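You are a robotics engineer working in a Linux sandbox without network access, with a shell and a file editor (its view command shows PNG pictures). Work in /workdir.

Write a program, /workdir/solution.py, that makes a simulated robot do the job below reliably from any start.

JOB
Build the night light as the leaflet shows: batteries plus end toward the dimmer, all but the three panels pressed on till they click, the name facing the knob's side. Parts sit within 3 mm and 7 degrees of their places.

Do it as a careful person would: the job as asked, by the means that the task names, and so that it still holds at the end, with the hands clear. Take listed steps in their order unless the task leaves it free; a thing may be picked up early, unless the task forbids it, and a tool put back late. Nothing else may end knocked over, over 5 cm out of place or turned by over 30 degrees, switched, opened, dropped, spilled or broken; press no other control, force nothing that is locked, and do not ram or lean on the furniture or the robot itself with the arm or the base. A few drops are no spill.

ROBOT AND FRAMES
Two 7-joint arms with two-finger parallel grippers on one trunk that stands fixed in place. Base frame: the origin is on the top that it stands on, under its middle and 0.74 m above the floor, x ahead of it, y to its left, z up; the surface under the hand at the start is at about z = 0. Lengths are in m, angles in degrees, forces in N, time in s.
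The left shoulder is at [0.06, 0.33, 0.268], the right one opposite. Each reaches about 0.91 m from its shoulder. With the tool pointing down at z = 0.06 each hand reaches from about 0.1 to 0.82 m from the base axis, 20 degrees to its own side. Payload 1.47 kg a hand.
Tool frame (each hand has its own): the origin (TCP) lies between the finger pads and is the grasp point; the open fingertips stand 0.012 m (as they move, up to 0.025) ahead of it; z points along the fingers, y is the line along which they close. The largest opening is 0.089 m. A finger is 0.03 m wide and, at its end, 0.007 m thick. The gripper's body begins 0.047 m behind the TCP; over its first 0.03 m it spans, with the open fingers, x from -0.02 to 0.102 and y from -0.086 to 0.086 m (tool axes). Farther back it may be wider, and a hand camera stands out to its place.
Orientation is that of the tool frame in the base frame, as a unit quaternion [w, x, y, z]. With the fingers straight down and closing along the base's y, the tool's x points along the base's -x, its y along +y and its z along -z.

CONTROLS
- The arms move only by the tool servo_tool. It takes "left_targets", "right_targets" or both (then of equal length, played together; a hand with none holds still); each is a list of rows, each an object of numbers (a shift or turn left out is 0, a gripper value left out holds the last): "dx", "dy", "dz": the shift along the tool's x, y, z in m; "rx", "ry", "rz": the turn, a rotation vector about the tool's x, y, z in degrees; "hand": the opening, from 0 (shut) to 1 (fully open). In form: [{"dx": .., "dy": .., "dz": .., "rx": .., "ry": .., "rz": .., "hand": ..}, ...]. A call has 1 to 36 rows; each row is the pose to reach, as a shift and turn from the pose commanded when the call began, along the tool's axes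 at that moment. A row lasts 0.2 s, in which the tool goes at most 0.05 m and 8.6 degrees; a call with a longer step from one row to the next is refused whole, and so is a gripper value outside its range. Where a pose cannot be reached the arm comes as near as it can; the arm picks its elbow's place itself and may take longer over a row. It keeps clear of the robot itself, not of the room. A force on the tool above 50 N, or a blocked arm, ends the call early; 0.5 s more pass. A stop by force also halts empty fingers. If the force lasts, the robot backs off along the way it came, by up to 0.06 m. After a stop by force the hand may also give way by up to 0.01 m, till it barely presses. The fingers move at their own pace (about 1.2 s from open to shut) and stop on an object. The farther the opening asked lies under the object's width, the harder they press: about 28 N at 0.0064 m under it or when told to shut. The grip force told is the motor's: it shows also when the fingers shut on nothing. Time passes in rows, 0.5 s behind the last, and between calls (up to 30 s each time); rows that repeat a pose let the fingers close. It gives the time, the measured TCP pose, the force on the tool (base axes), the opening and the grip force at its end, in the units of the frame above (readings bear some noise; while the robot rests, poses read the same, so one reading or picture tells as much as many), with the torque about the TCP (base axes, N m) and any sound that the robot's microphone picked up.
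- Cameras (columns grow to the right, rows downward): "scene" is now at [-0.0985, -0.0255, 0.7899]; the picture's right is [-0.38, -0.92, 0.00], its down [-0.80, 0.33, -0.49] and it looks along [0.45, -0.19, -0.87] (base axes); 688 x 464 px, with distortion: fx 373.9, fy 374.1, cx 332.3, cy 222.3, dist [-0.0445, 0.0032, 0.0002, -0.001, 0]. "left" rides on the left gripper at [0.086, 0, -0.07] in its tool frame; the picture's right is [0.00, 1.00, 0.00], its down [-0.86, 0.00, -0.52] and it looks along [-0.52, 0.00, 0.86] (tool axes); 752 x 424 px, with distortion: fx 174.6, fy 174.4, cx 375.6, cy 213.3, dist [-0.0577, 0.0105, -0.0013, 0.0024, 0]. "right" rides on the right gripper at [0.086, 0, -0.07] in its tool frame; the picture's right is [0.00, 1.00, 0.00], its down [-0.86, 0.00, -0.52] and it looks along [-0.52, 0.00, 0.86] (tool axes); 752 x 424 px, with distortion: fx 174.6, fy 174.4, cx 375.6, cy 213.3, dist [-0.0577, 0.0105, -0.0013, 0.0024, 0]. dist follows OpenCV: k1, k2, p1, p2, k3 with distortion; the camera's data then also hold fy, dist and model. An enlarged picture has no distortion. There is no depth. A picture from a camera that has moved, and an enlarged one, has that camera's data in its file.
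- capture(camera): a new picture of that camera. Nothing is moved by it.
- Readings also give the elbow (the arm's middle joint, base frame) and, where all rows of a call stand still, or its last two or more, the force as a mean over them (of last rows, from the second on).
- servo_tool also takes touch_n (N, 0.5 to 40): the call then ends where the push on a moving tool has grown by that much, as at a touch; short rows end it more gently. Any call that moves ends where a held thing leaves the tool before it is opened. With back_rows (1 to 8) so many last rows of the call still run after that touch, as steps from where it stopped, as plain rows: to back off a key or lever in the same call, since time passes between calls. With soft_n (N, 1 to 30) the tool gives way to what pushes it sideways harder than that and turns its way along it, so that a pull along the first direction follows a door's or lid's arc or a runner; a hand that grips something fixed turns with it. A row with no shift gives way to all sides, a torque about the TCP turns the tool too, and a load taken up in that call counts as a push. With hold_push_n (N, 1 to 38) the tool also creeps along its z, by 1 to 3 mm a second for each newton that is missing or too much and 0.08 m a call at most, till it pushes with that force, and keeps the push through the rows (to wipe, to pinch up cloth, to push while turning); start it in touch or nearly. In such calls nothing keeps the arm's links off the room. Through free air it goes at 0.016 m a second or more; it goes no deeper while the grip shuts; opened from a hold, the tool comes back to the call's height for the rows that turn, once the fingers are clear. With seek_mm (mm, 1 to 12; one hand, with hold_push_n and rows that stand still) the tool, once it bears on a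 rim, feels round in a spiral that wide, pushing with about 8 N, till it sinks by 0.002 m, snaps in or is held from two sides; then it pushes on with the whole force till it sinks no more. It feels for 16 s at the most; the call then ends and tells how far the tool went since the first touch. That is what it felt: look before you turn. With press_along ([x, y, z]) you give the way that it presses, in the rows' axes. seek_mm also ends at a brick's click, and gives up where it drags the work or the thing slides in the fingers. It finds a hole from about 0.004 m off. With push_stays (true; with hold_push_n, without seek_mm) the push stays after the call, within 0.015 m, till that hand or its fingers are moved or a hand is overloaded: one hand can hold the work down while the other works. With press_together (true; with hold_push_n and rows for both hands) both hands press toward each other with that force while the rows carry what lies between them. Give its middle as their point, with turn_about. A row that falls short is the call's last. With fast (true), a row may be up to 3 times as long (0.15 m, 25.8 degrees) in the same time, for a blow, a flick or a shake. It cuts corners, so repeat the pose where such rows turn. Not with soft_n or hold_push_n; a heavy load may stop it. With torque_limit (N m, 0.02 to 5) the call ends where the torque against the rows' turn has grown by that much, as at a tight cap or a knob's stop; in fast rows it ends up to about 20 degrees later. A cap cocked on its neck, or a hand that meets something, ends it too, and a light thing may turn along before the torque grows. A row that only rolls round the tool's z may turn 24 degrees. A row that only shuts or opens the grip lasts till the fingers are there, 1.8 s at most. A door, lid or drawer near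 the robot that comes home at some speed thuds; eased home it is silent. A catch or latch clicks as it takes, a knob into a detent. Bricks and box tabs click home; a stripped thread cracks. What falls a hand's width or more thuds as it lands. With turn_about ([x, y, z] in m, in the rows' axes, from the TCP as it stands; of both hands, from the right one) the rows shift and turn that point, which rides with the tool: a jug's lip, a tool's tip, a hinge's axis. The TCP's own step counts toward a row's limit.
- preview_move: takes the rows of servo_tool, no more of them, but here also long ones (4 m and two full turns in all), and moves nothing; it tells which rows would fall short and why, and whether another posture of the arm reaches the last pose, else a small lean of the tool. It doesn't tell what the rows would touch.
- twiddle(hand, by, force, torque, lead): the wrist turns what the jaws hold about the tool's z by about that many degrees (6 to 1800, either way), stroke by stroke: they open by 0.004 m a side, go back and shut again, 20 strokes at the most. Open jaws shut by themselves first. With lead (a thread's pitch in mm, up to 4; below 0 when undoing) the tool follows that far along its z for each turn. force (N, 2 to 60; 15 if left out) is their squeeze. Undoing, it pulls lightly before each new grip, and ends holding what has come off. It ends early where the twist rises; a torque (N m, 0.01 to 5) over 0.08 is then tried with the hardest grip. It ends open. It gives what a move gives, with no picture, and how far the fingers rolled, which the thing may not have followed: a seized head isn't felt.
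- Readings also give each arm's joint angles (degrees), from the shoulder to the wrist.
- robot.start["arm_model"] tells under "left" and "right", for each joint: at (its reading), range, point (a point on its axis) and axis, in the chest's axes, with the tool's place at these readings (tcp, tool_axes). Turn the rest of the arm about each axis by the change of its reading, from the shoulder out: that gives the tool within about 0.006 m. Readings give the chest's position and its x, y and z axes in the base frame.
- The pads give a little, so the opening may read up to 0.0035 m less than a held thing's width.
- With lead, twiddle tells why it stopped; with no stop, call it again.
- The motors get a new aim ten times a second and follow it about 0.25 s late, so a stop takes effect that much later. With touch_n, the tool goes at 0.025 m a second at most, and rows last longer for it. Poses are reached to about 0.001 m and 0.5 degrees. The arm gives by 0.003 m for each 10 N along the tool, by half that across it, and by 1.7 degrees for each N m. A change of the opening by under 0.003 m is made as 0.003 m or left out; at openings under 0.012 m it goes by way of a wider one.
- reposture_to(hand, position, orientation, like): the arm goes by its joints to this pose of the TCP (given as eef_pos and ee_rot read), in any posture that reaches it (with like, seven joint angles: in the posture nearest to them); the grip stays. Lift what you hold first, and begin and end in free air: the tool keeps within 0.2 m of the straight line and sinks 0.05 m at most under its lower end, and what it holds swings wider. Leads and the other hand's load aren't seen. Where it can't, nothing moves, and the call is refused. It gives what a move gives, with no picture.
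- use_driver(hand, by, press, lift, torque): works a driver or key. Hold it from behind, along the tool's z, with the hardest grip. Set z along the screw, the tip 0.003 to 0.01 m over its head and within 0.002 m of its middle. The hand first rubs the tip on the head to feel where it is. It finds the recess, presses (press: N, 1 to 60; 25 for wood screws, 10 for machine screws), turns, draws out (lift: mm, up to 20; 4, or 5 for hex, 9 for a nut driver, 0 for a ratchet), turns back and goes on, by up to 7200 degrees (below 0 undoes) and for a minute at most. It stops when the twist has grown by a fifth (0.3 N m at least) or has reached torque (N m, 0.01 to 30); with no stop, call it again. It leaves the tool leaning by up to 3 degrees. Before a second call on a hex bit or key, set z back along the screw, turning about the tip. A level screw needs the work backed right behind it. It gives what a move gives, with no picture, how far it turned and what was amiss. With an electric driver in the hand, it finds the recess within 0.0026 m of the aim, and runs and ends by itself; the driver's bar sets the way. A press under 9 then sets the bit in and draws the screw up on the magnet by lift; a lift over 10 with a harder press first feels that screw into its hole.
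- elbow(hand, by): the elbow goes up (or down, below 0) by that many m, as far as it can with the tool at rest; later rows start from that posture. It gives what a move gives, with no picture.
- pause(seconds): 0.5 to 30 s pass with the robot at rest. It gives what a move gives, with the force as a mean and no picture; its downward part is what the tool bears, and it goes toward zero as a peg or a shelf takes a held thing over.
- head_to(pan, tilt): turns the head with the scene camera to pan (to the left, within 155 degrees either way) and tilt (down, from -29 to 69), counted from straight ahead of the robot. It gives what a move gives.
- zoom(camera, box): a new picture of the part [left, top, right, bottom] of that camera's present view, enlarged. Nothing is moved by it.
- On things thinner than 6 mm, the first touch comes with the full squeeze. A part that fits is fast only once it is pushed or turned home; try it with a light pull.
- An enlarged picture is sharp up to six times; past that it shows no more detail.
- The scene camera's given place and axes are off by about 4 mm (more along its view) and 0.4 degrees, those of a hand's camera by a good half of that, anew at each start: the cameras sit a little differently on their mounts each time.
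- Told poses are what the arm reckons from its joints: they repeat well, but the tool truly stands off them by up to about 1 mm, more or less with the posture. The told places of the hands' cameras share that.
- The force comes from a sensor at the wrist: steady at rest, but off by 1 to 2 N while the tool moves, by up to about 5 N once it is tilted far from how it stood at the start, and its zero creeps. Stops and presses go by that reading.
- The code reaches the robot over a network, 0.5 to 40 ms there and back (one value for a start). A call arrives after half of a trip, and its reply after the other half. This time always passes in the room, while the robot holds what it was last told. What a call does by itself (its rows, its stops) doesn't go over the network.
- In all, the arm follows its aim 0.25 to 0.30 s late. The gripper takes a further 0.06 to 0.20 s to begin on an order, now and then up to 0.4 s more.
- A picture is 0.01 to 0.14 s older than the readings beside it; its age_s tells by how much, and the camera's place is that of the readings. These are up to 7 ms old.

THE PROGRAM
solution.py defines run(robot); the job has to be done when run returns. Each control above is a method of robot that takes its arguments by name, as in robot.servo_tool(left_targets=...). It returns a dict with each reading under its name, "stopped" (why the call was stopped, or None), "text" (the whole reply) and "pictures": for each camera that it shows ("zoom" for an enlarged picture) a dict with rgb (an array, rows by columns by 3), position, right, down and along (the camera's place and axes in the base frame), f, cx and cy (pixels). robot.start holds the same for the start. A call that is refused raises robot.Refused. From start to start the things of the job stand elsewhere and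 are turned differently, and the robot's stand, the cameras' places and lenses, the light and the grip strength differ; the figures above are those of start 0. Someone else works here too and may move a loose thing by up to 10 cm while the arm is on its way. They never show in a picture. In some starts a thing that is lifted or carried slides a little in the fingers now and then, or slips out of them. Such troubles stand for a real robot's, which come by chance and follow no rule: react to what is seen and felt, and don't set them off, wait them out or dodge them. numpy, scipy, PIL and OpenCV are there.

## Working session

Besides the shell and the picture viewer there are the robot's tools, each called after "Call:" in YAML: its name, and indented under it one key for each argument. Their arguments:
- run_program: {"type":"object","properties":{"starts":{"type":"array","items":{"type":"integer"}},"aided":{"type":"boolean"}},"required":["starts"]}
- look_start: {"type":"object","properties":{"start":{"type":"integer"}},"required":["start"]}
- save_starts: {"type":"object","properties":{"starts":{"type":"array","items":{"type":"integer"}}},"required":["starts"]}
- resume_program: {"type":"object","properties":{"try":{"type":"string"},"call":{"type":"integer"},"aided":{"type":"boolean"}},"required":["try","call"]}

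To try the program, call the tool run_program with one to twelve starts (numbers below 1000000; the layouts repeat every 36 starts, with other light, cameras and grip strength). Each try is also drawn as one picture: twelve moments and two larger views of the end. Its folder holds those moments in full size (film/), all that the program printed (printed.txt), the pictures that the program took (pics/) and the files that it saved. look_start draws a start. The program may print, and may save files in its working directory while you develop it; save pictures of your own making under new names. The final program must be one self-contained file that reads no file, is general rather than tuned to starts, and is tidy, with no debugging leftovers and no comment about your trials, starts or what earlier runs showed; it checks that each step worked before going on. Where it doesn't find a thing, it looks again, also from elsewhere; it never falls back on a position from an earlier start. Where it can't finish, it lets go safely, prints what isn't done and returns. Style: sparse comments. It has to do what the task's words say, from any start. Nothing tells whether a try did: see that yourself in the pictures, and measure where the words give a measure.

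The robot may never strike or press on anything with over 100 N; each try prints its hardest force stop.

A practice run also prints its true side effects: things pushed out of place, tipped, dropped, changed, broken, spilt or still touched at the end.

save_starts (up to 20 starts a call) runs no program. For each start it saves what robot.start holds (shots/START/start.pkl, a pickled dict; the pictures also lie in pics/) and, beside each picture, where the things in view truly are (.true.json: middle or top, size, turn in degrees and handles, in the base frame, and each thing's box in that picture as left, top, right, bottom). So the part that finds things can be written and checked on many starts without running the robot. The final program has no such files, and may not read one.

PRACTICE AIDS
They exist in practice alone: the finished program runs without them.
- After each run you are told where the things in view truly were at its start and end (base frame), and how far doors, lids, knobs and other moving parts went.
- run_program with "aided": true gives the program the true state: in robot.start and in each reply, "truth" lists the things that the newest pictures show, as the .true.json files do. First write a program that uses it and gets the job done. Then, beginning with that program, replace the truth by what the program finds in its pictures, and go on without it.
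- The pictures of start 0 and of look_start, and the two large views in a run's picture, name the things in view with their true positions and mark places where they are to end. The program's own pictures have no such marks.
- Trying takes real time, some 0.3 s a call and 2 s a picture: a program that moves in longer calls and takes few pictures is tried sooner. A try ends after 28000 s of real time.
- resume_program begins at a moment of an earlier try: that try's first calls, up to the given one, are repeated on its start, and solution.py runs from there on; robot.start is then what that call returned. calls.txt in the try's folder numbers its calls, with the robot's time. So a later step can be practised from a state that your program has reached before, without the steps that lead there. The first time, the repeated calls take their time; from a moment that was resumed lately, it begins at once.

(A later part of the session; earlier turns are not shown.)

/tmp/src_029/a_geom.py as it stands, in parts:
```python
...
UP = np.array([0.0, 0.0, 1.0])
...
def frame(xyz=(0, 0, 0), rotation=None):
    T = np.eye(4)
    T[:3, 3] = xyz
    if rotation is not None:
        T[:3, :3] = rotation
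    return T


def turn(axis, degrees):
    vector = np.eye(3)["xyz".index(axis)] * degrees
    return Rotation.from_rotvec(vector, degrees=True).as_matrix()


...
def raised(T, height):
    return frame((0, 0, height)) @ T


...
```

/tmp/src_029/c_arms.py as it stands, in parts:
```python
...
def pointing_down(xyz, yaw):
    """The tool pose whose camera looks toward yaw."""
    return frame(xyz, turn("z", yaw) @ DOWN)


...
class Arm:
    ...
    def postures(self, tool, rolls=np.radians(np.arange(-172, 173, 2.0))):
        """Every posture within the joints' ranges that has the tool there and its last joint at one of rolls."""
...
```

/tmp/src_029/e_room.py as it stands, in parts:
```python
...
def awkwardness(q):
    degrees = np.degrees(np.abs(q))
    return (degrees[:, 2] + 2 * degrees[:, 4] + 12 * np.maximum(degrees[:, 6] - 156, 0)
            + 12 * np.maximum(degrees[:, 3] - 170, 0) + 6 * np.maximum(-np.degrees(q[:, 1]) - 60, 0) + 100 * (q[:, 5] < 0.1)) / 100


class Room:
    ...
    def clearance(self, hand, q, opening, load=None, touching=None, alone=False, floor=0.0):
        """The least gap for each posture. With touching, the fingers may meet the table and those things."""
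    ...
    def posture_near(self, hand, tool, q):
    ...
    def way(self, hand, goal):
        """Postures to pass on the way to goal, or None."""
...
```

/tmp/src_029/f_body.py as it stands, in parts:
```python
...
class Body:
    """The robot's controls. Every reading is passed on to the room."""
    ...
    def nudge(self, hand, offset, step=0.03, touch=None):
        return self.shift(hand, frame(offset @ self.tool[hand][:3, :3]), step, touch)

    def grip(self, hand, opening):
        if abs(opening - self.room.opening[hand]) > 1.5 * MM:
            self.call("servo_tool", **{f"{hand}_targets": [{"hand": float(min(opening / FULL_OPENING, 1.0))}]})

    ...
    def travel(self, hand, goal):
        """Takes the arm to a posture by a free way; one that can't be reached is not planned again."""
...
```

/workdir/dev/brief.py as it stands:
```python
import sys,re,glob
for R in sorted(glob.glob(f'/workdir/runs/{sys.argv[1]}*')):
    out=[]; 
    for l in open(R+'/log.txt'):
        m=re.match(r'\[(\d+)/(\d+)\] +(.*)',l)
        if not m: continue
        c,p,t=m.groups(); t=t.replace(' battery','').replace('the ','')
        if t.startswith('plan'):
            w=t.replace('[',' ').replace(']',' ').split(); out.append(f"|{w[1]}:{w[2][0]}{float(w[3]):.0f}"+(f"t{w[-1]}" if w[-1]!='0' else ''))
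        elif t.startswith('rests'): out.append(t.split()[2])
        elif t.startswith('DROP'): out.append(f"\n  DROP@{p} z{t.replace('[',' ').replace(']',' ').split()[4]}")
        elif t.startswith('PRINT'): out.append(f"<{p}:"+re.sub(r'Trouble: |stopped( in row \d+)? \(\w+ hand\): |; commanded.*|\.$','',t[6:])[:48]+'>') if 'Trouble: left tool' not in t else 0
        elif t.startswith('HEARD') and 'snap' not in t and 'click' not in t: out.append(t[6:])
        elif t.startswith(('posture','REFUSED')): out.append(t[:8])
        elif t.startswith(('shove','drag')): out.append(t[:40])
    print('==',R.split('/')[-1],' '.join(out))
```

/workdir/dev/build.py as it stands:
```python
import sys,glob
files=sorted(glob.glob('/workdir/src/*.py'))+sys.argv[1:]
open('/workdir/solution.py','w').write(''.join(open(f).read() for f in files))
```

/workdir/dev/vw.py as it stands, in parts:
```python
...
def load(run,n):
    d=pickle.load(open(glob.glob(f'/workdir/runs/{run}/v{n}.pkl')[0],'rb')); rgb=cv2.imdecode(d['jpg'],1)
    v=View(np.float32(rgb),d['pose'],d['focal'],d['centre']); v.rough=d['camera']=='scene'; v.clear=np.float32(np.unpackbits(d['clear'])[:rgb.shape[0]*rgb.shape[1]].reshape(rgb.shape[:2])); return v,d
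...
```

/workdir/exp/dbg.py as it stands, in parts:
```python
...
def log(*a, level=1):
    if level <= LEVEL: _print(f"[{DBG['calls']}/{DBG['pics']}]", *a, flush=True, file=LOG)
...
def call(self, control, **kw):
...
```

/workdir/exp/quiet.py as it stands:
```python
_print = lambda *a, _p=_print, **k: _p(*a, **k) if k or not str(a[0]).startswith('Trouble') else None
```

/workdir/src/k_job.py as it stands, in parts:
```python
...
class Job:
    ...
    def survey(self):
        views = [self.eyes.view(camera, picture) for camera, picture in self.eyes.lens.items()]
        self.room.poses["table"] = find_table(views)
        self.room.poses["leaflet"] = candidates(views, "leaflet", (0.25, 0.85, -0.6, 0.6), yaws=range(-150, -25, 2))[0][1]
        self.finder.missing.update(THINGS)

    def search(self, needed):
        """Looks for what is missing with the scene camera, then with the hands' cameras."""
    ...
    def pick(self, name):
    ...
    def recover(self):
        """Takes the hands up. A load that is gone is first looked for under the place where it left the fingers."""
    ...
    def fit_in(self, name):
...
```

Call:
run_program:
  starts: [100,101,102,103,104,105,106,107,108,109,110,111]
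  aided: true

```text
start 100: the program ran to its end; ended at 633 s after 550 calls; force stops 0; side effects: none; picture: runs/031_start100/film.png
truly, at the start (base frame, m): night light base middle [0.39, -0.152, 0.026], turned -65.0 degrees; yellow moon panel middle [0.389, -0.413, 0.046], turned -81.0 degrees; blue name panel middle [0.405, -0.507, 0.06], turned -81.0 degrees; pink star panel middle [0.377, -0.339, 0.046], turned -81.0 degrees; battery middle [0.256, 0.065, 0.013], turned -74.0 degrees; battery middle [0.304, 0.079, 0.013], turned -74.0 degrees; white light strip middle [0.464, 0.058, 0.007], turned 103.0 degrees; wooden cover middle [0.17, -0.178, 0.018], turned -34.0 degrees; dimmer knob middle [0.179, 0.023, 0.009], turned 53.0 degrees; leaflet middle [0.601, -0.263, 0.133], turned -85.0 degrees; panel stand middle [0.392, -0.433, 0.009], turned -81.0 degrees; battery board middle [0.279, 0.072, 0.005], turned -74.0 degrees; pillar candle middle [0.65, -0.75, 0.055], turned -83.0 degrees
truly, at the end (base frame, m): night light base middle [0.39, -0.152, 0.026], turned -65.0 degrees; yellow moon panel middle [0.375, -0.089, 0.073], turned -66.0 degrees; blue name panel middle [0.401, -0.146, 0.087], turned -65.0 degrees; pink star panel middle [0.428, -0.205, 0.073], turned -65.0 degrees; battery middle [0.38, -0.159, 0.024], turned -65.0 degrees; battery middle [0.354, -0.102, 0.024], turned -65.0 degrees; white light strip middle [0.401, -0.147, 0.024], turned -65.0 degrees; wooden cover middle [0.39, -0.152, 0.026], turned -65.0 degrees; dimmer knob middle [0.408, -0.218, 0.053], turned 102.0 degrees
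The night light is built.

start 101: the program ran to its end; ended at 620 s after 528 calls; force stops 0; side effects: none; picture: runs/031_start101/film.png
truly, at the start (base frame, m): night light base middle [0.32, -0.172, 0.026], turned 169.0 degrees; yellow moon panel middle [0.397, -0.403, 0.046], turned -93.0 degrees; blue name panel middle [0.392, -0.497, 0.06], turned -93.0 degrees; pink star panel middle [0.4, -0.328, 0.046], turned -93.0 degrees; battery middle [0.245, 0.013, 0.013], turned -69.0 degrees; battery middle [0.291, 0.03, 0.013], turned -69.0 degrees; white light strip middle [0.385, 0.168, 0.007], turned -11.0 degrees; wooden cover middle [0.144, -0.489, 0.018], turned 156.0 degrees; dimmer knob middle [0.23, 0.196, 0.009], turned 175.0 degrees; panel stand middle [0.396, -0.423, 0.009], turned -93.0 degrees; leaflet middle [0.604, -0.139, 0.133], turned -99.0 degrees; battery board middle [0.267, 0.021, 0.005], turned -69.0 degrees; stock carton middle [0.65, 0.39, 0.04], turned -97.0 degrees
truly, at the end (base frame, m): night light base middle [0.319, -0.172, 0.026], turned 168.0 degrees; yellow moon panel middle [0.379, -0.198, 0.073], turned 169.0 degrees; blue name panel middle [0.316, -0.185, 0.087], turned 168.0 degrees; pink star panel middle [0.255, -0.173, 0.073], turned 169.0 degrees; battery middle [0.32, -0.161, 0.024], turned 168.0 degrees; battery middle [0.38, -0.174, 0.025], turned 169.0 degrees; white light strip middle [0.317, -0.185, 0.024], turned -11.0 degrees; wooden cover middle [0.319, -0.172, 0.026], turned 168.0 degrees; dimmer knob middle [0.255, -0.148, 0.053], turned 68.0 degrees
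The night light is built.

start 102: the program ran to its end; ended at 695 s after 604 calls; force stops 0; side effects: none; picture: runs/031_start102/film.png
truly, at the start (base frame, m): night light base middle [0.399, 0.013, 0.026], turned 86.0 degrees; yellow moon panel middle [0.44, -0.263, 0.046], turned -79.0 degrees; blue name panel middle [0.458, -0.356, 0.06], turned -79.0 degrees; pink star panel middle [0.425, -0.189, 0.046], turned -79.0 degrees; battery middle [0.128, -0.011, 0.013], turned -58.0 degrees; battery middle [0.171, 0.015, 0.013], turned -58.0 degrees; white light strip middle [0.469, 0.211, 0.007], turned -140.0 degrees; wooden cover middle [0.14, -0.168, 0.018], turned 144.0 degrees; dimmer knob middle [0.152, 0.104, 0.009], turned -89.0 degrees; panel stand middle [0.443, -0.283, 0.009], turned -79.0 degrees; leaflet middle [0.635, -0.156, 0.133], turned -91.0 degrees; stock carton middle [0.65, 0.49, 0.04], turned -97.0 degrees; battery board middle [0.149, 0.001, 0.005], turned -58.0 degrees
truly, at the end (base frame, m): night light base middle [0.399, 0.012, 0.026], turned 86.0 degrees; yellow moon panel middle [0.381, -0.05, 0.073], turned 86.0 degrees; blue name panel middle [0.386, 0.013, 0.087], turned 86.0 degrees; pink star panel middle [0.391, 0.077, 0.073], turned 86.0 degrees; white light strip middle [0.386, 0.013, 0.024], turned -94.0 degrees; wooden cover middle [0.399, 0.012, 0.026], turned 86.0 degrees; dimmer knob middle [0.415, 0.079, 0.053], turned -131.0 degrees
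The night light is built.

start 103: the program ran to its end; ended at 594 s after 520 calls; force stops 0; side effects: none; picture: runs/031_start103/film.png
truly, at the start (base frame, m): night light base middle [0.268, -0.123, 0.026], turned -92.0 degrees; yellow moon panel middle [0.335, -0.386, 0.046], turned -114.0 degrees; blue name panel middle [0.296, -0.473, 0.06], turned -114.0 degrees; pink star panel middle [0.366, -0.318, 0.046], turned -114.0 degrees; battery middle [0.215, 0.075, 0.013], turned -104.0 degrees; battery middle [0.263, 0.063, 0.013], turned -104.0 degrees; white light strip middle [0.275, 0.203, 0.007], turned -33.0 degrees; wooden cover middle [0.119, -0.107, 0.018], turned -85.0 degrees; dimmer knob middle [0.396, 0.067, 0.009], turned 123.0 degrees; leaflet middle [0.585, -0.147, 0.133], turned -90.0 degrees; battery board middle [0.238, 0.069, 0.005], turned -104.0 degrees; panel stand middle [0.327, -0.404, 0.009], turned -114.0 degrees; stock carton middle [0.6, 0.44, 0.04], turned -97.0 degrees
truly, at the end (base frame, m): night light base middle [0.267, -0.123, 0.026], turned -91.0 degrees; yellow moon panel middle [0.281, -0.06, 0.073], turned -92.0 degrees; blue name panel middle [0.28, -0.124, 0.087], turned -92.0 degrees; pink star panel middle [0.278, -0.187, 0.073], turned -92.0 degrees; battery middle [0.256, -0.125, 0.024], turned -91.0 degrees; white light strip middle [0.28, -0.124, 0.024], turned 89.0 degrees; wooden cover middle [0.267, -0.123, 0.026], turned -92.0 degrees; dimmer knob middle [0.254, -0.191, 0.053], turned 61.0 degrees
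The night light is built.

start 104: the program ran to its end; ended at 620 s after 529 calls; force stops 0; side effects: none; picture: runs/031_start104/film.png
truly, at the start (base frame, m): night light base middle [0.426, 0.262, 0.026], turned -107.0 degrees; yellow moon panel middle [0.426, -0.232, 0.046], turned -103.0 degrees; blue name panel middle [0.405, -0.325, 0.06], turned -103.0 degrees; pink star panel middle [0.443, -0.159, 0.046], turned -103.0 degrees; battery middle [0.234, 0.085, 0.013], turned -98.0 degrees; battery middle [0.283, 0.078, 0.013], turned -98.0 degrees; white light strip middle [0.402, 0.053, 0.007], turned 41.0 degrees; wooden cover middle [0.194, -0.095, 0.018], turned 65.0 degrees; dimmer knob middle [0.266, 0.167, 0.009], turned 83.0 degrees; stock carton middle [0.65, 0.59, 0.04], turned -97.0 degrees; leaflet middle [0.634, 0.017, 0.133], turned -87.0 degrees; panel stand middle [0.422, -0.252, 0.009], turned -103.0 degrees; battery board middle [0.258, 0.082, 0.005], turned -98.0 degrees
truly, at the end (base frame, m): night light base middle [0.425, 0.26, 0.026], turned -106.0 degrees; yellow moon panel middle [0.456, 0.318, 0.073], turned -106.0 degrees; blue name panel middle [0.438, 0.256, 0.087], turned -106.0 degrees; pink star panel middle [0.42, 0.195, 0.073], turned -106.0 degrees; battery middle [0.431, 0.321, 0.024], turned -107.0 degrees; white light strip middle [0.438, 0.256, 0.024], turned -106.0 degrees; wooden cover middle [0.425, 0.26, 0.026], turned -106.0 degrees; dimmer knob middle [0.396, 0.198, 0.053], turned 63.0 degrees
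The night light is built.

start 105: the program ran to its end; ended at 829 s after 665 calls; force stops 0; side effects: none; picture: runs/031_start105/film.png
truly, at the start (base frame, m): night light base middle [0.21, -0.03, 0.026], turned -90.0 degrees; yellow moon panel middle [0.351, -0.248, 0.046], turned -97.0 degrees; blue name panel middle [0.339, -0.343, 0.06], turned -97.0 degrees; pink star panel middle [0.361, -0.174, 0.046], turned -97.0 degrees; battery middle [0.078, 0.113, 0.013], turned -95.0 degrees; battery middle [0.128, 0.108, 0.013], turned -95.0 degrees; white light strip middle [0.352, 0.044, 0.007], turned -66.0 degrees; wooden cover middle [0.205, -0.261, 0.018], turned 127.0 degrees; dimmer knob middle [0.321, -0.086, 0.009], turned 7.0 degrees; leaflet middle [0.511, 0.072, 0.133], turned -89.0 degrees; panel stand middle [0.349, -0.268, 0.009], turned -97.0 degrees; battery board middle [0.102, 0.111, 0.005], turned -95.0 degrees
truly, at the end (base frame, m): night light base middle [0.21, -0.031, 0.026], turned -90.0 degrees; yellow moon panel middle [0.223, 0.032, 0.073], turned -90.0 degrees; blue name panel middle [0.223, -0.03, 0.087], turned -90.0 degrees; pink star panel middle [0.224, -0.096, 0.073], turned -90.0 degrees; white light strip middle [0.223, -0.031, 0.024], turned 90.0 degrees; wooden cover middle [0.21, -0.031, 0.026], turned -90.0 degrees; dimmer knob middle [0.199, -0.099, 0.053], turned -16.0 degrees
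The night light is built.

start 106: the program ran to its end; ended at 615 s after 522 calls; force stops 0; side effects: none; picture: runs/031_start106/film.png
truly, at the start (base frame, m): night light base middle [0.356, 0.032, 0.026], turned -149.0 degrees; yellow moon panel middle [0.404, -0.218, 0.046], turned -106.0 degrees; blue name panel middle [0.377, -0.309, 0.06], turned -106.0 degrees; pink star panel middle [0.425, -0.146, 0.046], turned -106.0 degrees; battery middle [0.326, 0.281, 0.013], turned -118.0 degrees; battery middle [0.37, 0.258, 0.013], turned -118.0 degrees; white light strip middle [0.158, 0.039, 0.007], turned -54.0 degrees; wooden cover middle [0.19, -0.226, 0.018], turned -70.0 degrees; dimmer knob middle [0.212, 0.183, 0.009], turned 38.0 degrees; leaflet middle [0.612, -0.045, 0.133], turned -87.0 degrees; battery board middle [0.347, 0.27, 0.005], turned -118.0 degrees; panel stand middle [0.398, -0.237, 0.009], turned -106.0 degrees
truly, at the end (base frame, m): night light base middle [0.357, 0.033, 0.026], turned -149.0 degrees; yellow moon panel middle [0.42, 0.052, 0.073], turned -149.0 degrees; blue name panel middle [0.363, 0.021, 0.087], turned -150.0 degrees; pink star panel middle [0.308, -0.008, 0.073], turned -149.0 degrees; battery middle [0.35, 0.041, 0.024], turned -149.0 degrees; battery middle [0.403, 0.073, 0.024], turned -149.0 degrees; white light strip middle [0.363, 0.022, 0.024], turned 30.0 degrees; wooden cover middle [0.357, 0.033, 0.026], turned -150.0 degrees; dimmer knob middle [0.293, 0.008, 0.053], turned 133.0 degrees
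The night light is built.

start 107: the program ran to its end; ended at 612 s after 520 calls; force stops 0; side effects: none; picture: runs/031_start107/film.png
truly, at the start (base frame, m): night light base middle [0.367, -0.098, 0.026], turned -174.0 degrees; yellow moon panel middle [0.343, -0.293, 0.046], turned -82.0 degrees; blue name panel middle [0.357, -0.387, 0.06], turned -82.0 degrees; pink star panel middle [0.333, -0.219, 0.046], turned -82.0 degrees; battery middle [0.122, 0.112, 0.013], turned -108.0 degrees; battery middle [0.169, 0.097, 0.013], turned -108.0 degrees; white light strip middle [0.327, 0.054, 0.007], turned 126.0 degrees; wooden cover middle [0.16, -0.186, 0.018], turned -89.0 degrees; dimmer knob middle [0.172, -0.004, 0.009], turned -122.0 degrees; leaflet middle [0.611, -0.193, 0.133], turned -92.0 degrees; panel stand middle [0.346, -0.313, 0.009], turned -82.0 degrees; pillar candle middle [0.65, -0.65, 0.055], turned -83.0 degrees; battery board middle [0.145, 0.105, 0.005], turned -108.0 degrees
truly, at the end (base frame, m): night light base middle [0.366, -0.099, 0.026], turned -174.0 degrees; yellow moon panel middle [0.431, -0.105, 0.073], turned -174.0 degrees; blue name panel middle [0.368, -0.112, 0.087], turned -174.0 degrees; pink star panel middle [0.305, -0.119, 0.073], turned -174.0 degrees; battery middle [0.425, -0.082, 0.024], turned -174.0 degrees; white light strip middle [0.368, -0.112, 0.024], turned -174.0 degrees; wooden cover middle [0.366, -0.099, 0.026], turned -174.0 degrees; dimmer knob middle [0.298, -0.095, 0.053], turned -90.0 degrees
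The night light is built.

start 108: the program ran to its end; ended at 645 s after 535 calls; force stops 0; side effects: none; picture: runs/031_start108/film.png
truly, at the start (base frame, m): night light base middle [0.192, -0.173, 0.026], turned -60.0 degrees; yellow moon panel middle [0.42, -0.412, 0.046], turned -91.0 degrees; blue name panel middle [0.418, -0.507, 0.06], turned -91.0 degrees; pink star panel middle [0.421, -0.337, 0.046], turned -91.0 degrees; battery middle [0.288, 0.016, 0.013], turned -78.0 degrees; battery middle [0.337, 0.027, 0.013], turned -78.0 degrees; white light strip middle [0.418, -0.008, 0.007], turned 75.0 degrees; wooden cover middle [0.266, -0.471, 0.018], turned 26.0 degrees; dimmer knob middle [0.39, -0.129, 0.009], turned 76.0 degrees; panel stand middle [0.419, -0.432, 0.009], turned -91.0 degrees; leaflet middle [0.576, -0.109, 0.133], turned -93.0 degrees; battery board middle [0.311, 0.021, 0.005], turned -78.0 degrees
truly, at the end (base frame, m): night light base middle [0.191, -0.172, 0.026], turned -60.0 degrees; yellow moon panel middle [0.171, -0.111, 0.073], turned -60.0 degrees; blue name panel middle [0.202, -0.165, 0.087], turned -60.0 degrees; pink star panel middle [0.234, -0.221, 0.073], turned -60.0 degrees; battery middle [0.152, -0.125, 0.024], turned -61.0 degrees; battery middle [0.183, -0.179, 0.024], turned -60.0 degrees; white light strip middle [0.203, -0.166, 0.024], turned 120.0 degrees; wooden cover middle [0.191, -0.172, 0.026], turned -60.0 degrees; dimmer knob middle [0.215, -0.237, 0.053], turned 137.0 degrees
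The night light is built.

start 109: the program ran to its end; ended at 621 s after 536 calls; force stops 0; side effects: none; picture: runs/031_start109/film.png
truly, at the start (base frame, m): night light base middle [0.308, -0.261, 0.026], turned -162.0 degrees; yellow moon panel middle [0.37, -0.478, 0.046], turned -83.0 degrees; blue name panel middle [0.381, -0.572, 0.06], turned -83.0 degrees; pink star panel middle [0.361, -0.403, 0.046], turned -83.0 degrees; battery middle [0.165, -0.097, 0.013], turned -117.0 degrees; battery middle [0.209, -0.12, 0.013], turned -117.0 degrees; white light strip middle [0.4, 0.039, 0.007], turned 174.0 degrees; wooden cover middle [0.099, -0.501, 0.018], turned -147.0 degrees; dimmer knob middle [0.067, -0.068, 0.009], turned -136.0 degrees; panel stand middle [0.372, -0.498, 0.009], turned -83.0 degrees; leaflet middle [0.593, -0.27, 0.133], turned -82.0 degrees; battery board middle [0.186, -0.108, 0.005], turned -117.0 degrees
truly, at the end (base frame, m): night light base middle [0.308, -0.26, 0.026], turned -162.0 degrees; yellow moon panel middle [0.372, -0.253, 0.073], turned -163.0 degrees; blue name panel middle [0.312, -0.273, 0.087], turned -163.0 degrees; pink star panel middle [0.251, -0.292, 0.073], turned -162.0 degrees; battery middle [0.362, -0.232, 0.024], turned -162.0 degrees; white light strip middle [0.312, -0.273, 0.024], turned -162.0 degrees; wooden cover middle [0.308, -0.26, 0.026], turned -162.0 degrees; dimmer knob middle [0.24, -0.271, 0.053], turned -81.0 degrees
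The night light is built.

start 110: the program ran to its end; ended at 620 s after 524 calls; force stops 0; side effects: none; picture: runs/031_start110/film.png
truly, at the start (base frame, m): night light base middle [0.235, -0.246, 0.026], turned 89.0 degrees; yellow moon panel middle [0.371, -0.359, 0.046], turned -106.0 degrees; blue name panel middle [0.344, -0.45, 0.06], turned -106.0 degrees; pink star panel middle [0.391, -0.287, 0.046], turned -106.0 degrees; battery middle [0.179, -0.001, 0.013], turned -109.0 degrees; battery middle [0.226, -0.017, 0.013], turned -109.0 degrees; white light strip middle [0.121, 0.097, 0.007], turned 2.0 degrees; wooden cover middle [0.377, -0.104, 0.018], turned -50.0 degrees; dimmer knob middle [0.392, 0.114, 0.009], turned -75.0 degrees; leaflet middle [0.629, -0.095, 0.133], turned -92.0 degrees; battery board middle [0.202, -0.009, 0.005], turned -109.0 degrees; panel stand middle [0.365, -0.378, 0.009], turned -106.0 degrees
truly, at the end (base frame, m): night light base middle [0.234, -0.247, 0.026], turned 89.0 degrees; yellow moon panel middle [0.22, -0.31, 0.073], turned 89.0 degrees; blue name panel middle [0.221, -0.247, 0.087], turned 89.0 degrees; pink star panel middle [0.222, -0.182, 0.073], turned 89.0 degrees; wooden cover middle [0.234, -0.247, 0.026], turned 89.0 degrees; dimmer knob middle [0.247, -0.179, 0.053], turned -108.0 degrees
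The night light is built.

start 111: the program ran to its end; ended at 632 s after 536 calls; force stops 0; side effects: none; picture: runs/031_start111/film.png
truly, at the start (base frame, m): night light base middle [0.295, -0.064, 0.026], turned 166.0 degrees; yellow moon panel middle [0.491, -0.199, 0.046], turned -43.0 degrees; blue name panel middle [0.56, -0.265, 0.06], turned -43.0 degrees; pink star panel middle [0.436, -0.148, 0.046], turned -43.0 degrees; battery middle [0.118, 0.037, 0.013], turned -54.0 degrees; battery middle [0.159, 0.067, 0.013], turned -54.0 degrees; white light strip middle [0.146, -0.242, 0.007], turned -86.0 degrees; wooden cover middle [0.328, -0.31, 0.018], turned 29.0 degrees; dimmer knob middle [0.087, 0.132, 0.009], turned 6.0 degrees; leaflet middle [0.482, 0.027, 0.133], turned -47.0 degrees; panel stand middle [0.505, -0.213, 0.009], turned -43.0 degrees; battery board middle [0.138, 0.051, 0.005], turned -54.0 degrees
truly, at the end (base frame, m): night light base middle [0.295, -0.064, 0.026], turned 166.0 degrees; yellow moon panel middle [0.353, -0.091, 0.073], turned 166.0 degrees; blue name panel middle [0.292, -0.076, 0.087], turned 166.0 degrees; pink star panel middle [0.229, -0.061, 0.073], turned 166.0 degrees; wooden cover middle [0.295, -0.064, 0.026], turned 166.0 degrees; dimmer knob middle [0.231, -0.037, 0.053], turned 25.0 degrees
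The night light is built.
```

```bash
cd /workdir; cp -r src /tmp/src_031; python3 dev/brief.py 031 | sed 's/<[0-9]*:The night light is built>//' | fold -w 3000
```

```text
== 031_start100 |first:r19 4.8 0.7 |second:r18 4.6 0.2 |strip:l20 0.8 0.3 |cover:l16 <32:cover is not seen well from near> |cover:l16 <34:cover lies differently> |cover:l16 0.9 0.0 |knob:l14 0.4 0.3 -0.6 |star:r19 2.0 11.2 0.1 |moon:r19 0.1 -0.2 |name:r19 0.4 0.0 
== 031_start101 |first:r18 3.3 0.9 |second:r19 5.3 0.8 |strip:r19 0.7 0.1 |cover:r13t15 0.7 -0.2 |knob:r14 0.1 0.4 -1.2 |star:r19 0.1 0.0 |moon:r19 0.1 0.1 |name:r19 0.3 -0.1 
== 031_start102 |first:r19 4.6 -0.9 |second:r12t12 3.7 -0.5 |strip:l19 1.2 0.5 |cover:l20 <32:cover is not seen well from near> |cover:l20 <34:cover lies differently> |cover:r5t30 0.9 -0.5 |knob:r14 0.4 5.8 5.9 0.4 -1.2 |star:r18 0.3 0.0 |moon:r19 -0.1 10.8 11.5 11.5 11.2 12.2 10.6 0.2 |name:r19 0.3 0.0 
== 031_start103 |first:r19 4.6 1.7 |second:r20 5.8 0.4 |strip:r19 1.4 0.6 |cover:l19 1.1 0.1 |knob:l14 0.2 0.4 -0.5 |star:r19 0.2 -0.1 |moon:r20 0.5 -0.5 |name:r19 0.4 -0.1 
== 031_start104 |first:l17 4.8 0.1 |second:l19 5.5 1.1 |strip:l19 0.9 0.7 |cover:l19 1.0 0.7 |knob:r14 0.2 0.6 -0.3 |star:l19 -0.0 0.1 |moon:l19 0.3 -0.2 |name:r14t15 0.6 -0.2 
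== 031_start105 |first:r19 5.3 0.1 |second:r19 3.9 1.3 |strip:r19 0.9 0.3 |cover:l17 <32:held thing left tool> |cover:l17 <37:held thing left tool> <45:right arm took another posture> |cover:l17 1.0 0.5 |knob:l14 <56:knob is not seen well from near> |knob:l14 <58:knob is not where it seemed to be> |knob:l14 0.2 5.9 0.4 -0.2 |star:r19 0.1 -0.2 |moon:r19 -0.1 0.2 |name:r19 4.2 -0.1 
== 031_start106 |first:r19 4.4 0.5 |second:r20 4.9 0.4 |strip:r20 0.9 0.6 |cover:l16 <30:left arm has no free way> |cover:l19 <30:left arm has no free way> |cover:l14t15 0.6 0.4 |knob:r14 0.7 0.1 -0.2 |star:r19 -0.1 11.1 0.1 |moon:r20 0.5 0.3 |name:r19 0.5 -0.3 
== 031_start107 |first:r19 4.9 0.3 |second:r20 4.8 1.7 |strip:r20 1.0 0.2 |cover:r10t15 0.4 -0.3 |knob:l14 -0.5 0.7 -1.2 |star:r19 0.1 0.1 |moon:r19 0.3 -0.1 |name:r20 0.2 -0.2 
== 031_start108 |first:l18 5.0 0.5 |second:l18 5.4 0.5 |strip:l20 0.9 0.4 |cover:r13 -0.6 0.7 |knob:l14 0.3 0.4 -0.4 |star:r16 -0.0 -0.0 |moon:r19 0.4 -0.3 |name:r19 0.4 -0.1 
== 031_start109 |first:l19 4.1 0.4 |second:l19 4.5 0.5 |strip:l19 1.3 0.6 |cover:r2t30 REFUSED  REFUSED  -0.1 0.5 |knob:l12t15 0.8 0.4 -0.3 |star:r15 0.2 0.3 |moon:r19 0.5 -0.5 |name:r18 0.2 0.1 
== 031_start110 |first:l18 4.9 0.3 |second:l19 4.9 0.2 |strip:l17 0.7 0.4 |cover:l15 0.5 0.7 |knob:l14 0.3 0.4 -0.5 |star:l20 0.2 0.2 |moon:r10t15 0.1 0.1 |name:r16 0.1 0.1 
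== 031_start111 |first:r14t12 <12:first lies differently> |first:r20 5.4 0.0 |second:r20 <21:second lies differently> |second:r2t12 4.7 0.3 |strip:l5 1.2 0.4 |cover:l19 0.9 0.1 |knob:r14 0.2 0.6 -0.8 |star:r19 0.4 0.1 |moon:r19 0.1 10.8 0.2 |name:r19 0.3 -0.2 
```

View /workdir/runs/031_start105/film.png

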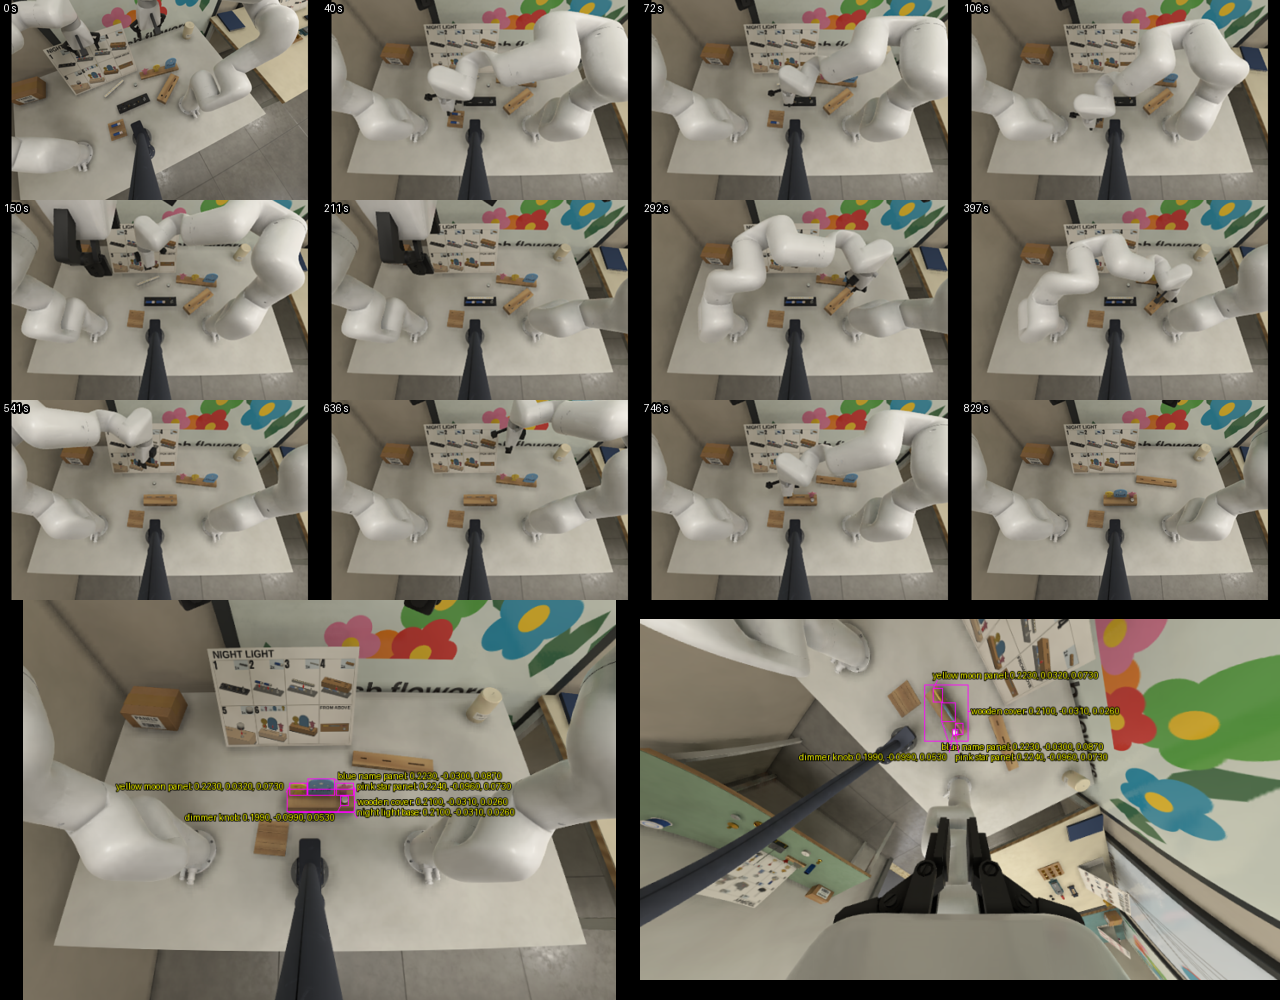

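```bash
cd /workdir && for s in 100 102; do grep -v "  down \|rests at\|recognise" runs/031_start$s/log.txt | awk '/plan cover/{f=1} /grip/{f=0} f' | cut -c1-150 | head -9; done; grep -v "  down \|rests at" runs/031_start105/log.txt | awk '/plan knob/{f=1} /grip/{f=0} f' | cut -c1-150 | head -22;  grep -v "  down \|rests at\|recognise" runs/031_start111/log.txt | grep -B3 "differently" | cut -c1-150; grep -B3 -A1 "another posture" runs/031_start105/log.txt runs/030_start3/log.txt runs/029_start0/log.txt -h | cut -c1-220
```

```text
[196/30] plan cover left 16.4 [ 0.    0.   39.33] 0
[202/31]   spot cover [ 169.4 -178.1    0. ] -33.7 err [-0.4 -0.4  0. ] 0.3 tilt 0
[206/32]    measure cover 0.49 332 [-0.1   0.09 -0.48  0.16  0.28 -0.  ]
[206/32] PRINT Trouble: the cover is not seen well from near.
[208/32] plan cover left 16.3 [ 0.    0.   39.33] 0
[213/34]   spot cover [ 244.2 -192.9    0. ] -33.1 err [-0.5  1.   0. ] -0.1 tilt 0
[213/34] PRINT Trouble: the cover lies differently.
[214/34] plan cover left 16.3 [ 0.    0.   39.33] 0
[218/35]   spot cover [ 243.7 -193.3    0. ] -33.1 err [-0.7  0.4  0. ] -0.1 tilt 0
[194/30] plan cover left 19.5 [ 0.    0.   39.33] 0
[199/31]   spot cover [ 139.5 -168.5    0. ] 144.4 err [0.1 0.7 0. ] 0.4 tilt 0
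[203/32]    measure cover 0.5 339 [-0.02 -0.03 -0.51 -0.06  0.07  0.  ]
[203/32] PRINT Trouble: the cover is not seen well from near.
[205/32] plan cover left 19.5 [ 0.    0.   39.33] 0
[210/34]   spot cover [ 167.8 -262.1    0. ] 143.6 err [0.1 0.1 0. ] -0.4 tilt 0
[210/34] PRINT Trouble: the cover lies differently.
[211/34] plan cover right 4.7 [-40.67   0.    36.48] 30
[222/35]   spot cover [ 166.8 -261.7    0. ] 143.7 err [1.1 0.5 0. ] -0.3 tilt 0
[364/54] plan knob left 14.4 [ 0.    0.   29.08] 0
[369/55]    recognise knob 2 ['1.00/33/z0/t0', '1.00/32/z0/t0']
[369/55]   spot knob [321.1 -87.1   0. ] 2.8 err [ 0.  -1.1 -0.5] -4.2 tilt 0
[373/56]    measure knob 0.52 34 [-0.01  0.01 -0.    0.01 -0.02 -0.  ]
[373/56] PRINT Trouble: the knob is not seen well from near.
[375/56] plan knob left 14.3 [ 0.    0.   29.08] 0
[379/57]    recognise knob 1 []
[380/58]    recognise knob 7 []
[380/58] PRINT Trouble: the knob is not where it seemed to be.
[393/65]    recognise knob 127 ['0.97/33/z0/t0', '0.87/40/z13/t118', '0.87/40/z12/t117', '0.78/36/z14/t119', '0.67/31/z11/t64']
[393/65]   stock knob [336.7   3.6   0. ] -0.2 err [ 0.7 -1.4 -0.5] -9.2 tilt 0
[403/68]    recognise knob 122 ['0.97/93/z0/t0', '0.96/92/z0/t0', '0.95/97/z0/t0', '0.74/14/z56/t95']
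[403/68]   made knob [336.2   3.9   0. ] 2.9 err [ 0.1 -1.2 -0.5] -6.1 tilt 0
[403/68] plan knob left 14.3 [ 0.    0.   29.08] 0
[409/69]    recognise knob 2 ['1.00/32/z0/t0', '0.97/31/z0/t0']
[409/69]   spot knob [335.8   4.1   0. ] -4.5 err [-0.1 -0.9 -0.5] -13.5 tilt 0
[413/70]    measure knob 1.0 66 [ 0.43  0.26  0.01 -0.06  0.01  0.  ]
[413/70]   near knob [336.3   4.3   0. ] -4.5 err [ 0.3 -0.7 -0.5] -13.5 tilt 0
[25/11]   stock cover [ 327.6 -311.3    0. ] 28.4 err [-1.  -0.9  0. ] -0.6 tilt 0
[25/11] plan first battery right 14.0 [ 0.    4.59 28.58] 12
[29/12]   spot first battery [158.6  66.2   6. ] -54.2 err [ 0.4 -0.7  0. ] -0.2 tilt 9
[29/12] PRINT Trouble: the first battery lies differently.
--
[76/19] HEARD snap
[79/19] plan second battery right 19.5 [ 0.    0.   29.06] 0
[84/21]   spot second battery [117.4  33.2   0. ] -54.2 err [ 2.7 -2.7 -6. ] -0.2 tilt 9
[84/21] PRINT Trouble: the second battery lies differently.
[250/44]    recognise base 4 ['0.92/357/z0/t0']
[250/44]   stock base [211.6 -32.8   0. ] -89.8 err [0.8 1.6] 0.2 tilt 0
[250/44]   stock cover [ 208.2 -262.2    0. ] 0.0 err [1.2 1.8 0. ] -132.0 tilt 0
[264/45] PRINT Trouble: the right arm took another posture.
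[290/48]    recognise cover 16 ['0.88/495/z0/t0', '0.87/493/z36/t180']
--
[107/21]      down [ 0.6 -0.2  6.1] [ 0.4 -0.1  5.2] 1
[108/21]      down [ 0.6 -0.3  4.9] [0.6 0.7 6.4] 1
[108/21]    rests at 4.9 6.4
[118/21] PRINT Trouble: the left arm took another posture.
[125/22]    recognise base 5 ['0.97/169/z0/t0', '0.70/114/z0/t0']
--
[394/35] PRINT Trouble: stopped in row 1 (right hand): the held thing left the tool; the commanded pose is now the measured one.
[408/38]    recognise knob 87 ['1.00/14/z13/t99', '0.93/111/z10/t90', '0.92/112/z10/t90', '0.91/110/z10/t90', '0.90/109/z11/t90']
[408/38]   made knob [ 109.8 -243.4   10.5] -138.1 err [-0.   0.2 -0.5] 0.9 tilt 90
[410/38] PRINT Trouble: the right arm took another posture.
[422/41]    recognise knob 133 ['0.92/112/z10/t90', '0.91/113/z10/t90', '0.91/112/z10/t90', '0.91/111/z10/t90', '0.90/113/z10/t90']
```

```bash
cd /workdir && grep -v "  down \|rests at" runs/031_start111/log.txt | head -62 | grep -i "batter\|board" | cut -c1-150; grep -n "reposture" runs/031_start105/calls.txt | sed -n 1,3p; grep -n "^26[0-6] " runs/031_start105/calls.txt; cat src/c_arms.py | sed -n 1,121p
```

```text
[17/9]    recognise board 4 ['0.97/93/z0/t0']
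[17/9]   stock board [149.1  59.7   0. ] 126.0
[17/9]    recognise first battery 16 ['0.96/81/z6/t0', '0.76/64/z6/t0', '0.73/61/z6/t0']
[17/9]   stock first battery [129.6  45.    6. ] -54.6 err [ 0.2 14.1  0. ] -0.6 tilt 9
[17/9]    recognise second battery 16 ['0.96/81/z6/t0', '0.76/64/z6/t0']
[17/9]   stock second battery [170.4  74.5   6. ] -54.2 err [ 0.6 13.6  0. ] -0.2 tilt 9
[25/11] plan first battery right 14.0 [ 0.    4.59 28.58] 12
[29/12]    recognise first battery 9 ['1.00/64/z6/t0', '0.89/75/z6/t0']
[29/12]   spot first battery [158.6  66.2   6. ] -54.2 err [ 0.4 -0.7  0. ] -0.2 tilt 9
[29/12] PRINT Trouble: the first battery lies differently.
[30/12] plan first battery right 19.5 [ 0.    0.   29.06] 0
[33/13]    recognise first battery 5 ['0.95/79/z6/t0']
[33/13]   spot first battery [158.8  66.9   6. ] -54.0 err [ 0.  -0.2  0. ] 0.0 tilt 9
[37/14]    measure first battery 0.95 159 [-0.01 -0.07  0.53 -0.    0.2   0.03]
[37/14]    measure first battery 0.95 159 [ 0.03 -0.    0.51 -0.    0.19  0.  ]
[37/14]   near first battery [158.8  66.8   6. ] -53.9 err [ 0.  -0.3  0. ] 0.1 tilt 9
[45/15]    load first battery 0.94/30 [-0.22  0.21  0.01 -0.22  0.65  0.15]
[45/15]   load first battery [158.7  66.6 133.1] -54.1 err [-0.6  0.   0.1] -0.1 tilt 9
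[51/17]    load first battery 0.89/39 [-0.09 -0.14 -0.03  0.14 -0.5   0.01]
[51/17]   load first battery [355.5 -67.6  51.1] 165.7 err [-0.6  0.4  0.1] -0.3 tilt 9
[68/19]    confirm first battery 0.91 63 1.9 0.5
[79/19] plan second battery right 19.5 [ 0.    0.   29.06] 0
[83/20]    recognise second battery 1 []
[84/21]    recognise second battery 17 ['0.86/50/z0/t0', '0.79/46/z6/t0']
[84/21]   spot second battery [117.4  33.2   0. ] -54.2 err [ 2.7 -2.7 -6. ] -0.2 tilt 9
[84/21] PRINT Trouble: the second battery lies differently.
[85/21] plan second battery right 2.0 [ 0.    4.59 28.58] 12
[88/22]    recognise second battery 5 ['0.83/48/z6/t0', '0.79/46/z0/t0']
[88/22]   spot second battery [118.7  36.1   6. ] -53.8 err [1.1 0.  0. ] 0.2 tilt 9
[92/23]    measure second battery 0.89 102 [-0.46  0.12 -0.12 -0.01 -0.05 -0.09]
[92/23]    measure second battery 0.87 100 [-0.11 -0.04  0.07 -0.01 -0.03 -0.13]
[92/23]   near second battery [118.4  36.6   6. ] -54.0 err [0.6 0.1 0. ] 0.0 tilt 9
[100/24]    load second battery 1.00/31 [-0.15  0.02 -0.03 -0.02 -0.68  0.04]
[100/24]   load second battery [117.9  35.8 132.8] -53.8 err [ 0.  -0.1 -0.2] 0.2 tilt 11
1:1 6.5 s reposture_to
2:2 8.7 s reposture_to
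3:3 10.8 s reposture_to
260:260 321.3 s reposture_to
261:261 323.3 s reposture_to
262:262 325.3 s reposture_to
263:263 326.4 s reposture_to
264:264 329.0 s reposture_to
265:265 331.1 s pause
266:266 334.1 s reposture_to


# ---------------------------------------------------------------- the arms' kinematics and bulk

HANDS = ("left", "right")
DOWN = np.diag([-1.0, 1.0, -1.0])
JOINT_REACH = np.array([0.5, 0.5, 0.35, 0.4, 0.25, 0.25, 0.1])


def pointing_down(xyz, yaw):
    """The tool pose whose camera looks toward yaw."""
    return frame(xyz, turn("z", yaw) @ DOWN)


def tip_lead(opening):
    """How far the fingertips stand ahead of the TCP."""
    return np.sqrt(0.055 ** 2 - (opening / 2 - 0.009) ** 2) - 0.0299


def chain(first, last=None, count=1):
    return np.linspace(first, first if last is None else last, count) * MM


def hand_balls(opening):
    """Balls (x, y, z, radius) in the tool frame that cover the hand behind its fingers."""
    half, back = opening / 2 / MM, (tip_lead(opening) - tip_lead(0.018)) / MM
    balls = [chain((86, 0, -72, 22)), chain((68, 0, -92, 12), (42, 0, -125, 12), 3),
             chain((-45, 0, -105, 27)), chain((0, 0, -105, 40), (0, 0, -145, 46), 2)]
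    for side in (-1, 1):
        balls += [chain((0, side * 27, -72, 28), (0, side * 24, -110, 34), 2),
                  chain((0, side * (half + 10), back - 26, 16), (0, side * (half + 27), back - 50, 16), 2),
                  chain((0, side * (half / 2 + 42), back / 2 - 80, 16))]
    return np.vstack(balls)


def finger_balls(opening):
    half, tip = opening / 2 / MM, tip_lead(opening) / MM
    pads = [(x, 3.5, z, 4 + z / 10) for x in (-10, 0, 10) for z in (4, 14, 26)] + [(0, 8, 17, 7), (0, 8, 28, 7)]
    return np.array([(x, side * (half + y), tip - z, radius) for x, y, z, radius in pads for side in (-1, 1)]) * MM


# By link, in mm from the shoulder of the upright left arm; the right arm is its mirror image.
ARM_BALLS = [
    (0, chain((0, 0, -245, 68), (0, 0, -140, 52), 3)),
    (1, chain((0, 15, -75, 54), (0, 40, 0, 54), 2)),
    (2, chain((0, -25, 0, 50))), (2, chain((0, -80, 0, 50), (0, -65, 110, 50), 3)),
    (2, chain((0, 0, 115, 50), (0, 0, 190, 50), 2)),
    (3, chain((10, -25, 245, 56))), (3, chain((52, -30, 293, 48), (52, 20, 293, 48), 2)),
    (4, chain((52, 72, 293, 48), (-20, 55, 380, 46), 3)),
    (4, chain((-20, 0, 380, 48), (-25, 0, 480, 46), 3)),
    (5, chain((-25, 50, 525, 36))), (5, chain((-25, 75, 580, 34), (-25, 65, 636, 42), 2)),
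    (6, chain((-25, -5, 636, 50))), (6, chain((-101, 0, 620, 46), (-101, 0, 700, 44), 2)),
]
MAST_BALLS = np.vstack([chain((-15, 0, 25, 52)), chain((50, 0, 100, 30), (-70, 0, 100, 36), 4),
                        chain((-25, 0, 140, 26), (-140, 0, 720, 26), 16), chain((-130, 0, 790, 80))])


def spun(axis, angles):
    """Rotation matrices about one axis, or one axis each, by angles in radians."""
    return Rotation.from_rotvec(axis * angles[:, None]).as_matrix()


class Arm:
    def __init__(self, model, chest):
        self.range = np.radians(model["range"])
        self.points, self.axes = np.add(model["point"], chest), unit(np.array(model["axis"]))
        upright = self.links(-np.radians([model["at"]]))[0]
        self.points = np.array([apply(T, p) for T, p in zip(upright, self.points)])
        self.axes = np.array([T[:3, :3] @ a for T, a in zip(upright, self.axes)])
        tool_axes = Rotation.from_matrix(np.transpose(model["tool_axes"])).as_matrix()
        self.tool = upright[7] @ frame(np.add(model["tcp"], chest), tool_axes)
        self.shoulder = self.points[1]
        self.ball_link = np.concatenate([[link] * len(balls) for link, balls in ARM_BALLS])
        balls = np.vstack([balls for _, balls in ARM_BALLS])
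        self.sense = np.sign(self.axes[0, 2])
        self.ball_centre, self.ball_radius = self.shoulder + balls[:, :3] * (1, -self.sense, 1), balls[:, 3]

    def links(self, q):
        """For postures q (n by 7, radians): how the eight links have moved from standing upright."""
        T = np.tile(np.eye(4), (len(q), 8, 1, 1))
        for i, (point, axis) in enumerate(zip(self.points, self.axes)):
            T[:, i + 1, :3, :3] = spun(axis, q[:, i])
            T[:, i + 1, :3, 3] = point - T[:, i + 1, :3, :3] @ point
            T[:, i + 1] = T[:, i] @ T[:, i + 1]
        return T

    def tool_at(self, q):
        return self.links(np.atleast_2d(q))[:, 7] @ self.tool

    def balls(self, q):
        T = self.links(np.atleast_2d(q))[:, self.ball_link]
        return np.einsum("nkij,kj->nki", T[..., :3, :3], self.ball_centre) + T[..., :3, 3]

    def postures(self, tool, rolls=np.radians(np.arange(-172, 173, 2.0))):
        """Every posture within the joints' ranges that has the tool there and its last joint at one of rolls."""
        shoulder, elbow, wrist, flange = self.points[[1, 3, 4, 6]]
        moved = tool @ inv(self.tool)
        link6 = moved[:3, :3] @ spun(self.axes[6], -rolls)
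        reach = apply(moved, flange) + link6 @ (wrist - flange) - shoulder
        upper, fore = elbow - shoulder, wrist - elbow
        lengths = np.linalg.norm(upper), np.linalg.norm(fore)
        cosine = (dots(reach, reach) - lengths[0] ** 2 - lengths[1] ** 2) / (2 * np.prod(lengths))
        bend = np.arccos(np.clip(cosine, -1, 1)) + np.arctan2(upper[0], upper[2]) - np.arctan2(fore[0], fore[2])
        link4 = spun(self.axes[3], bend)
        bent, line = unit(upper + link4 @ fore), unit(reach)
        swung = spun(unit(np.cross(bent, line)), np.arccos(np.clip(dots(bent, line), -1, 1)))
        a, b = swung @ link4 @ self.axes[4], link6 @ self.axes[5]
        fixed = dots(a, line) * dots(b, line)
        by_cos, by_sin = dots(a, b) - fixed, dots(np.cross(line, a), b)
        ratio = -fixed / np.maximum(np.hypot(by_cos, by_sin), 1e-9)
        real, sense, found = (np.abs(cosine) < 0.995) & (np.abs(ratio) <= 1), self.sense, []
        for side, lean in itertools.product((-1, 1), repeat=2):
            U = spun(line, np.arctan2(by_sin, by_cos) + side * np.arccos(np.clip(ratio, -1, 1))) @ swung
            W = np.swapaxes(U @ link4, 1, 2) @ link6
            found.append(np.c_[sense * np.arctan2(lean * U[:, 1, 2], lean * U[:, 0, 2]),
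                               lean * np.arccos(np.clip(U[:, 2, 2], -1, 1)),
                               sense * np.arctan2(lean * U[:, 2, 1], -lean * U[:, 2, 0]), bend,
                               sense * np.arctan2(-W[:, 0, 1], W[:, 1, 1]),
                               np.arctan2(-W[:, 2, 0], W[:, 2, 2]), rolls][real])
        q = np.vstack(found)
        return q[np.all((q > self.range[:, 0] + 0.03) & (q < self.range[:, 1] - 0.03), 1)]
```

```bash
cd /workdir && cat >> exp/dbg.py <<'EOF'
_reposture = Body.reposture
def reposture(self, hand, q, halvings=2):
    q0 = self.room.posture[hand]
    try: _reposture(self, hand, q, halvings)
    except Trouble as t:
        if 'another' in str(t) and halvings == 2: log('   OTHER', hand, np.degrees(q0).round(), np.degrees(q).round(), np.degrees(self.room.posture[hand]).round(), self.tool[hand][:3, 3])
        raise
Body.reposture = reposture
EOF
cat > exp/mode_over.py <<'EOF'
RNG = np.random.default_rng()
ORDER = ("strip", "cover")
def overturn(self, name):
    R = self.room
    self.search({'base'}); self.pick(name); hand = self.hand
    for k in range(300):
        a, b = self.origin[:3, 3], R.poses['base'][:3, 3]
        p = a + (b - a) * RNG.choice([0, 0, .4]) + RNG.normal(size=3) * .02; p[2] = RNG.uniform(.15, .17)
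        tool = pointing_down(p, RNG.uniform(0, 360)) @ frame(rotation=turn('x', RNG.choice([-1, 1]) * RNG.uniform(55, 85)))
        q = R.arms[hand].postures(tool)
        if not len(q): continue
        q = q[np.argsort(awkwardness(q))[:3]]; g = R.clearance(hand, q, R.opening[hand], R.load[hand], floor=.05)
        if g.max() > .01 and awkwardness(q)[g.argmax()] < 3:
            up = R.posture_near(hand, raised(tool, .06), q[g.argmax()])
            if up is not None and R.way(hand, up): break
    self.body.travel(hand, up); self.body.nudge(hand, -.06 * UP)
    log('DROP', name, self.body.tool[hand][:3, 3].round(3), 0)
    self.body.grip(hand, self.grasp.width + .02)
    self.body.call('servo_tool', **{f'{hand}_targets': [dict(dz=-.07), dict(dz=-.07)]}, fast=True)
    self.body.grip(hand, 0)
def build(self):
    self.survey()
    for name in ORDER:
        try: overturn(self, name)
        except Trouble as t: log('PRINT', t)
        self.recover()
        if not self.fit_in(name): return
Job.build = build
EOF
python3 dev/build.py exp/dbg.py exp/quiet.py exp/mode_over.py
```

```text
(no output)
```

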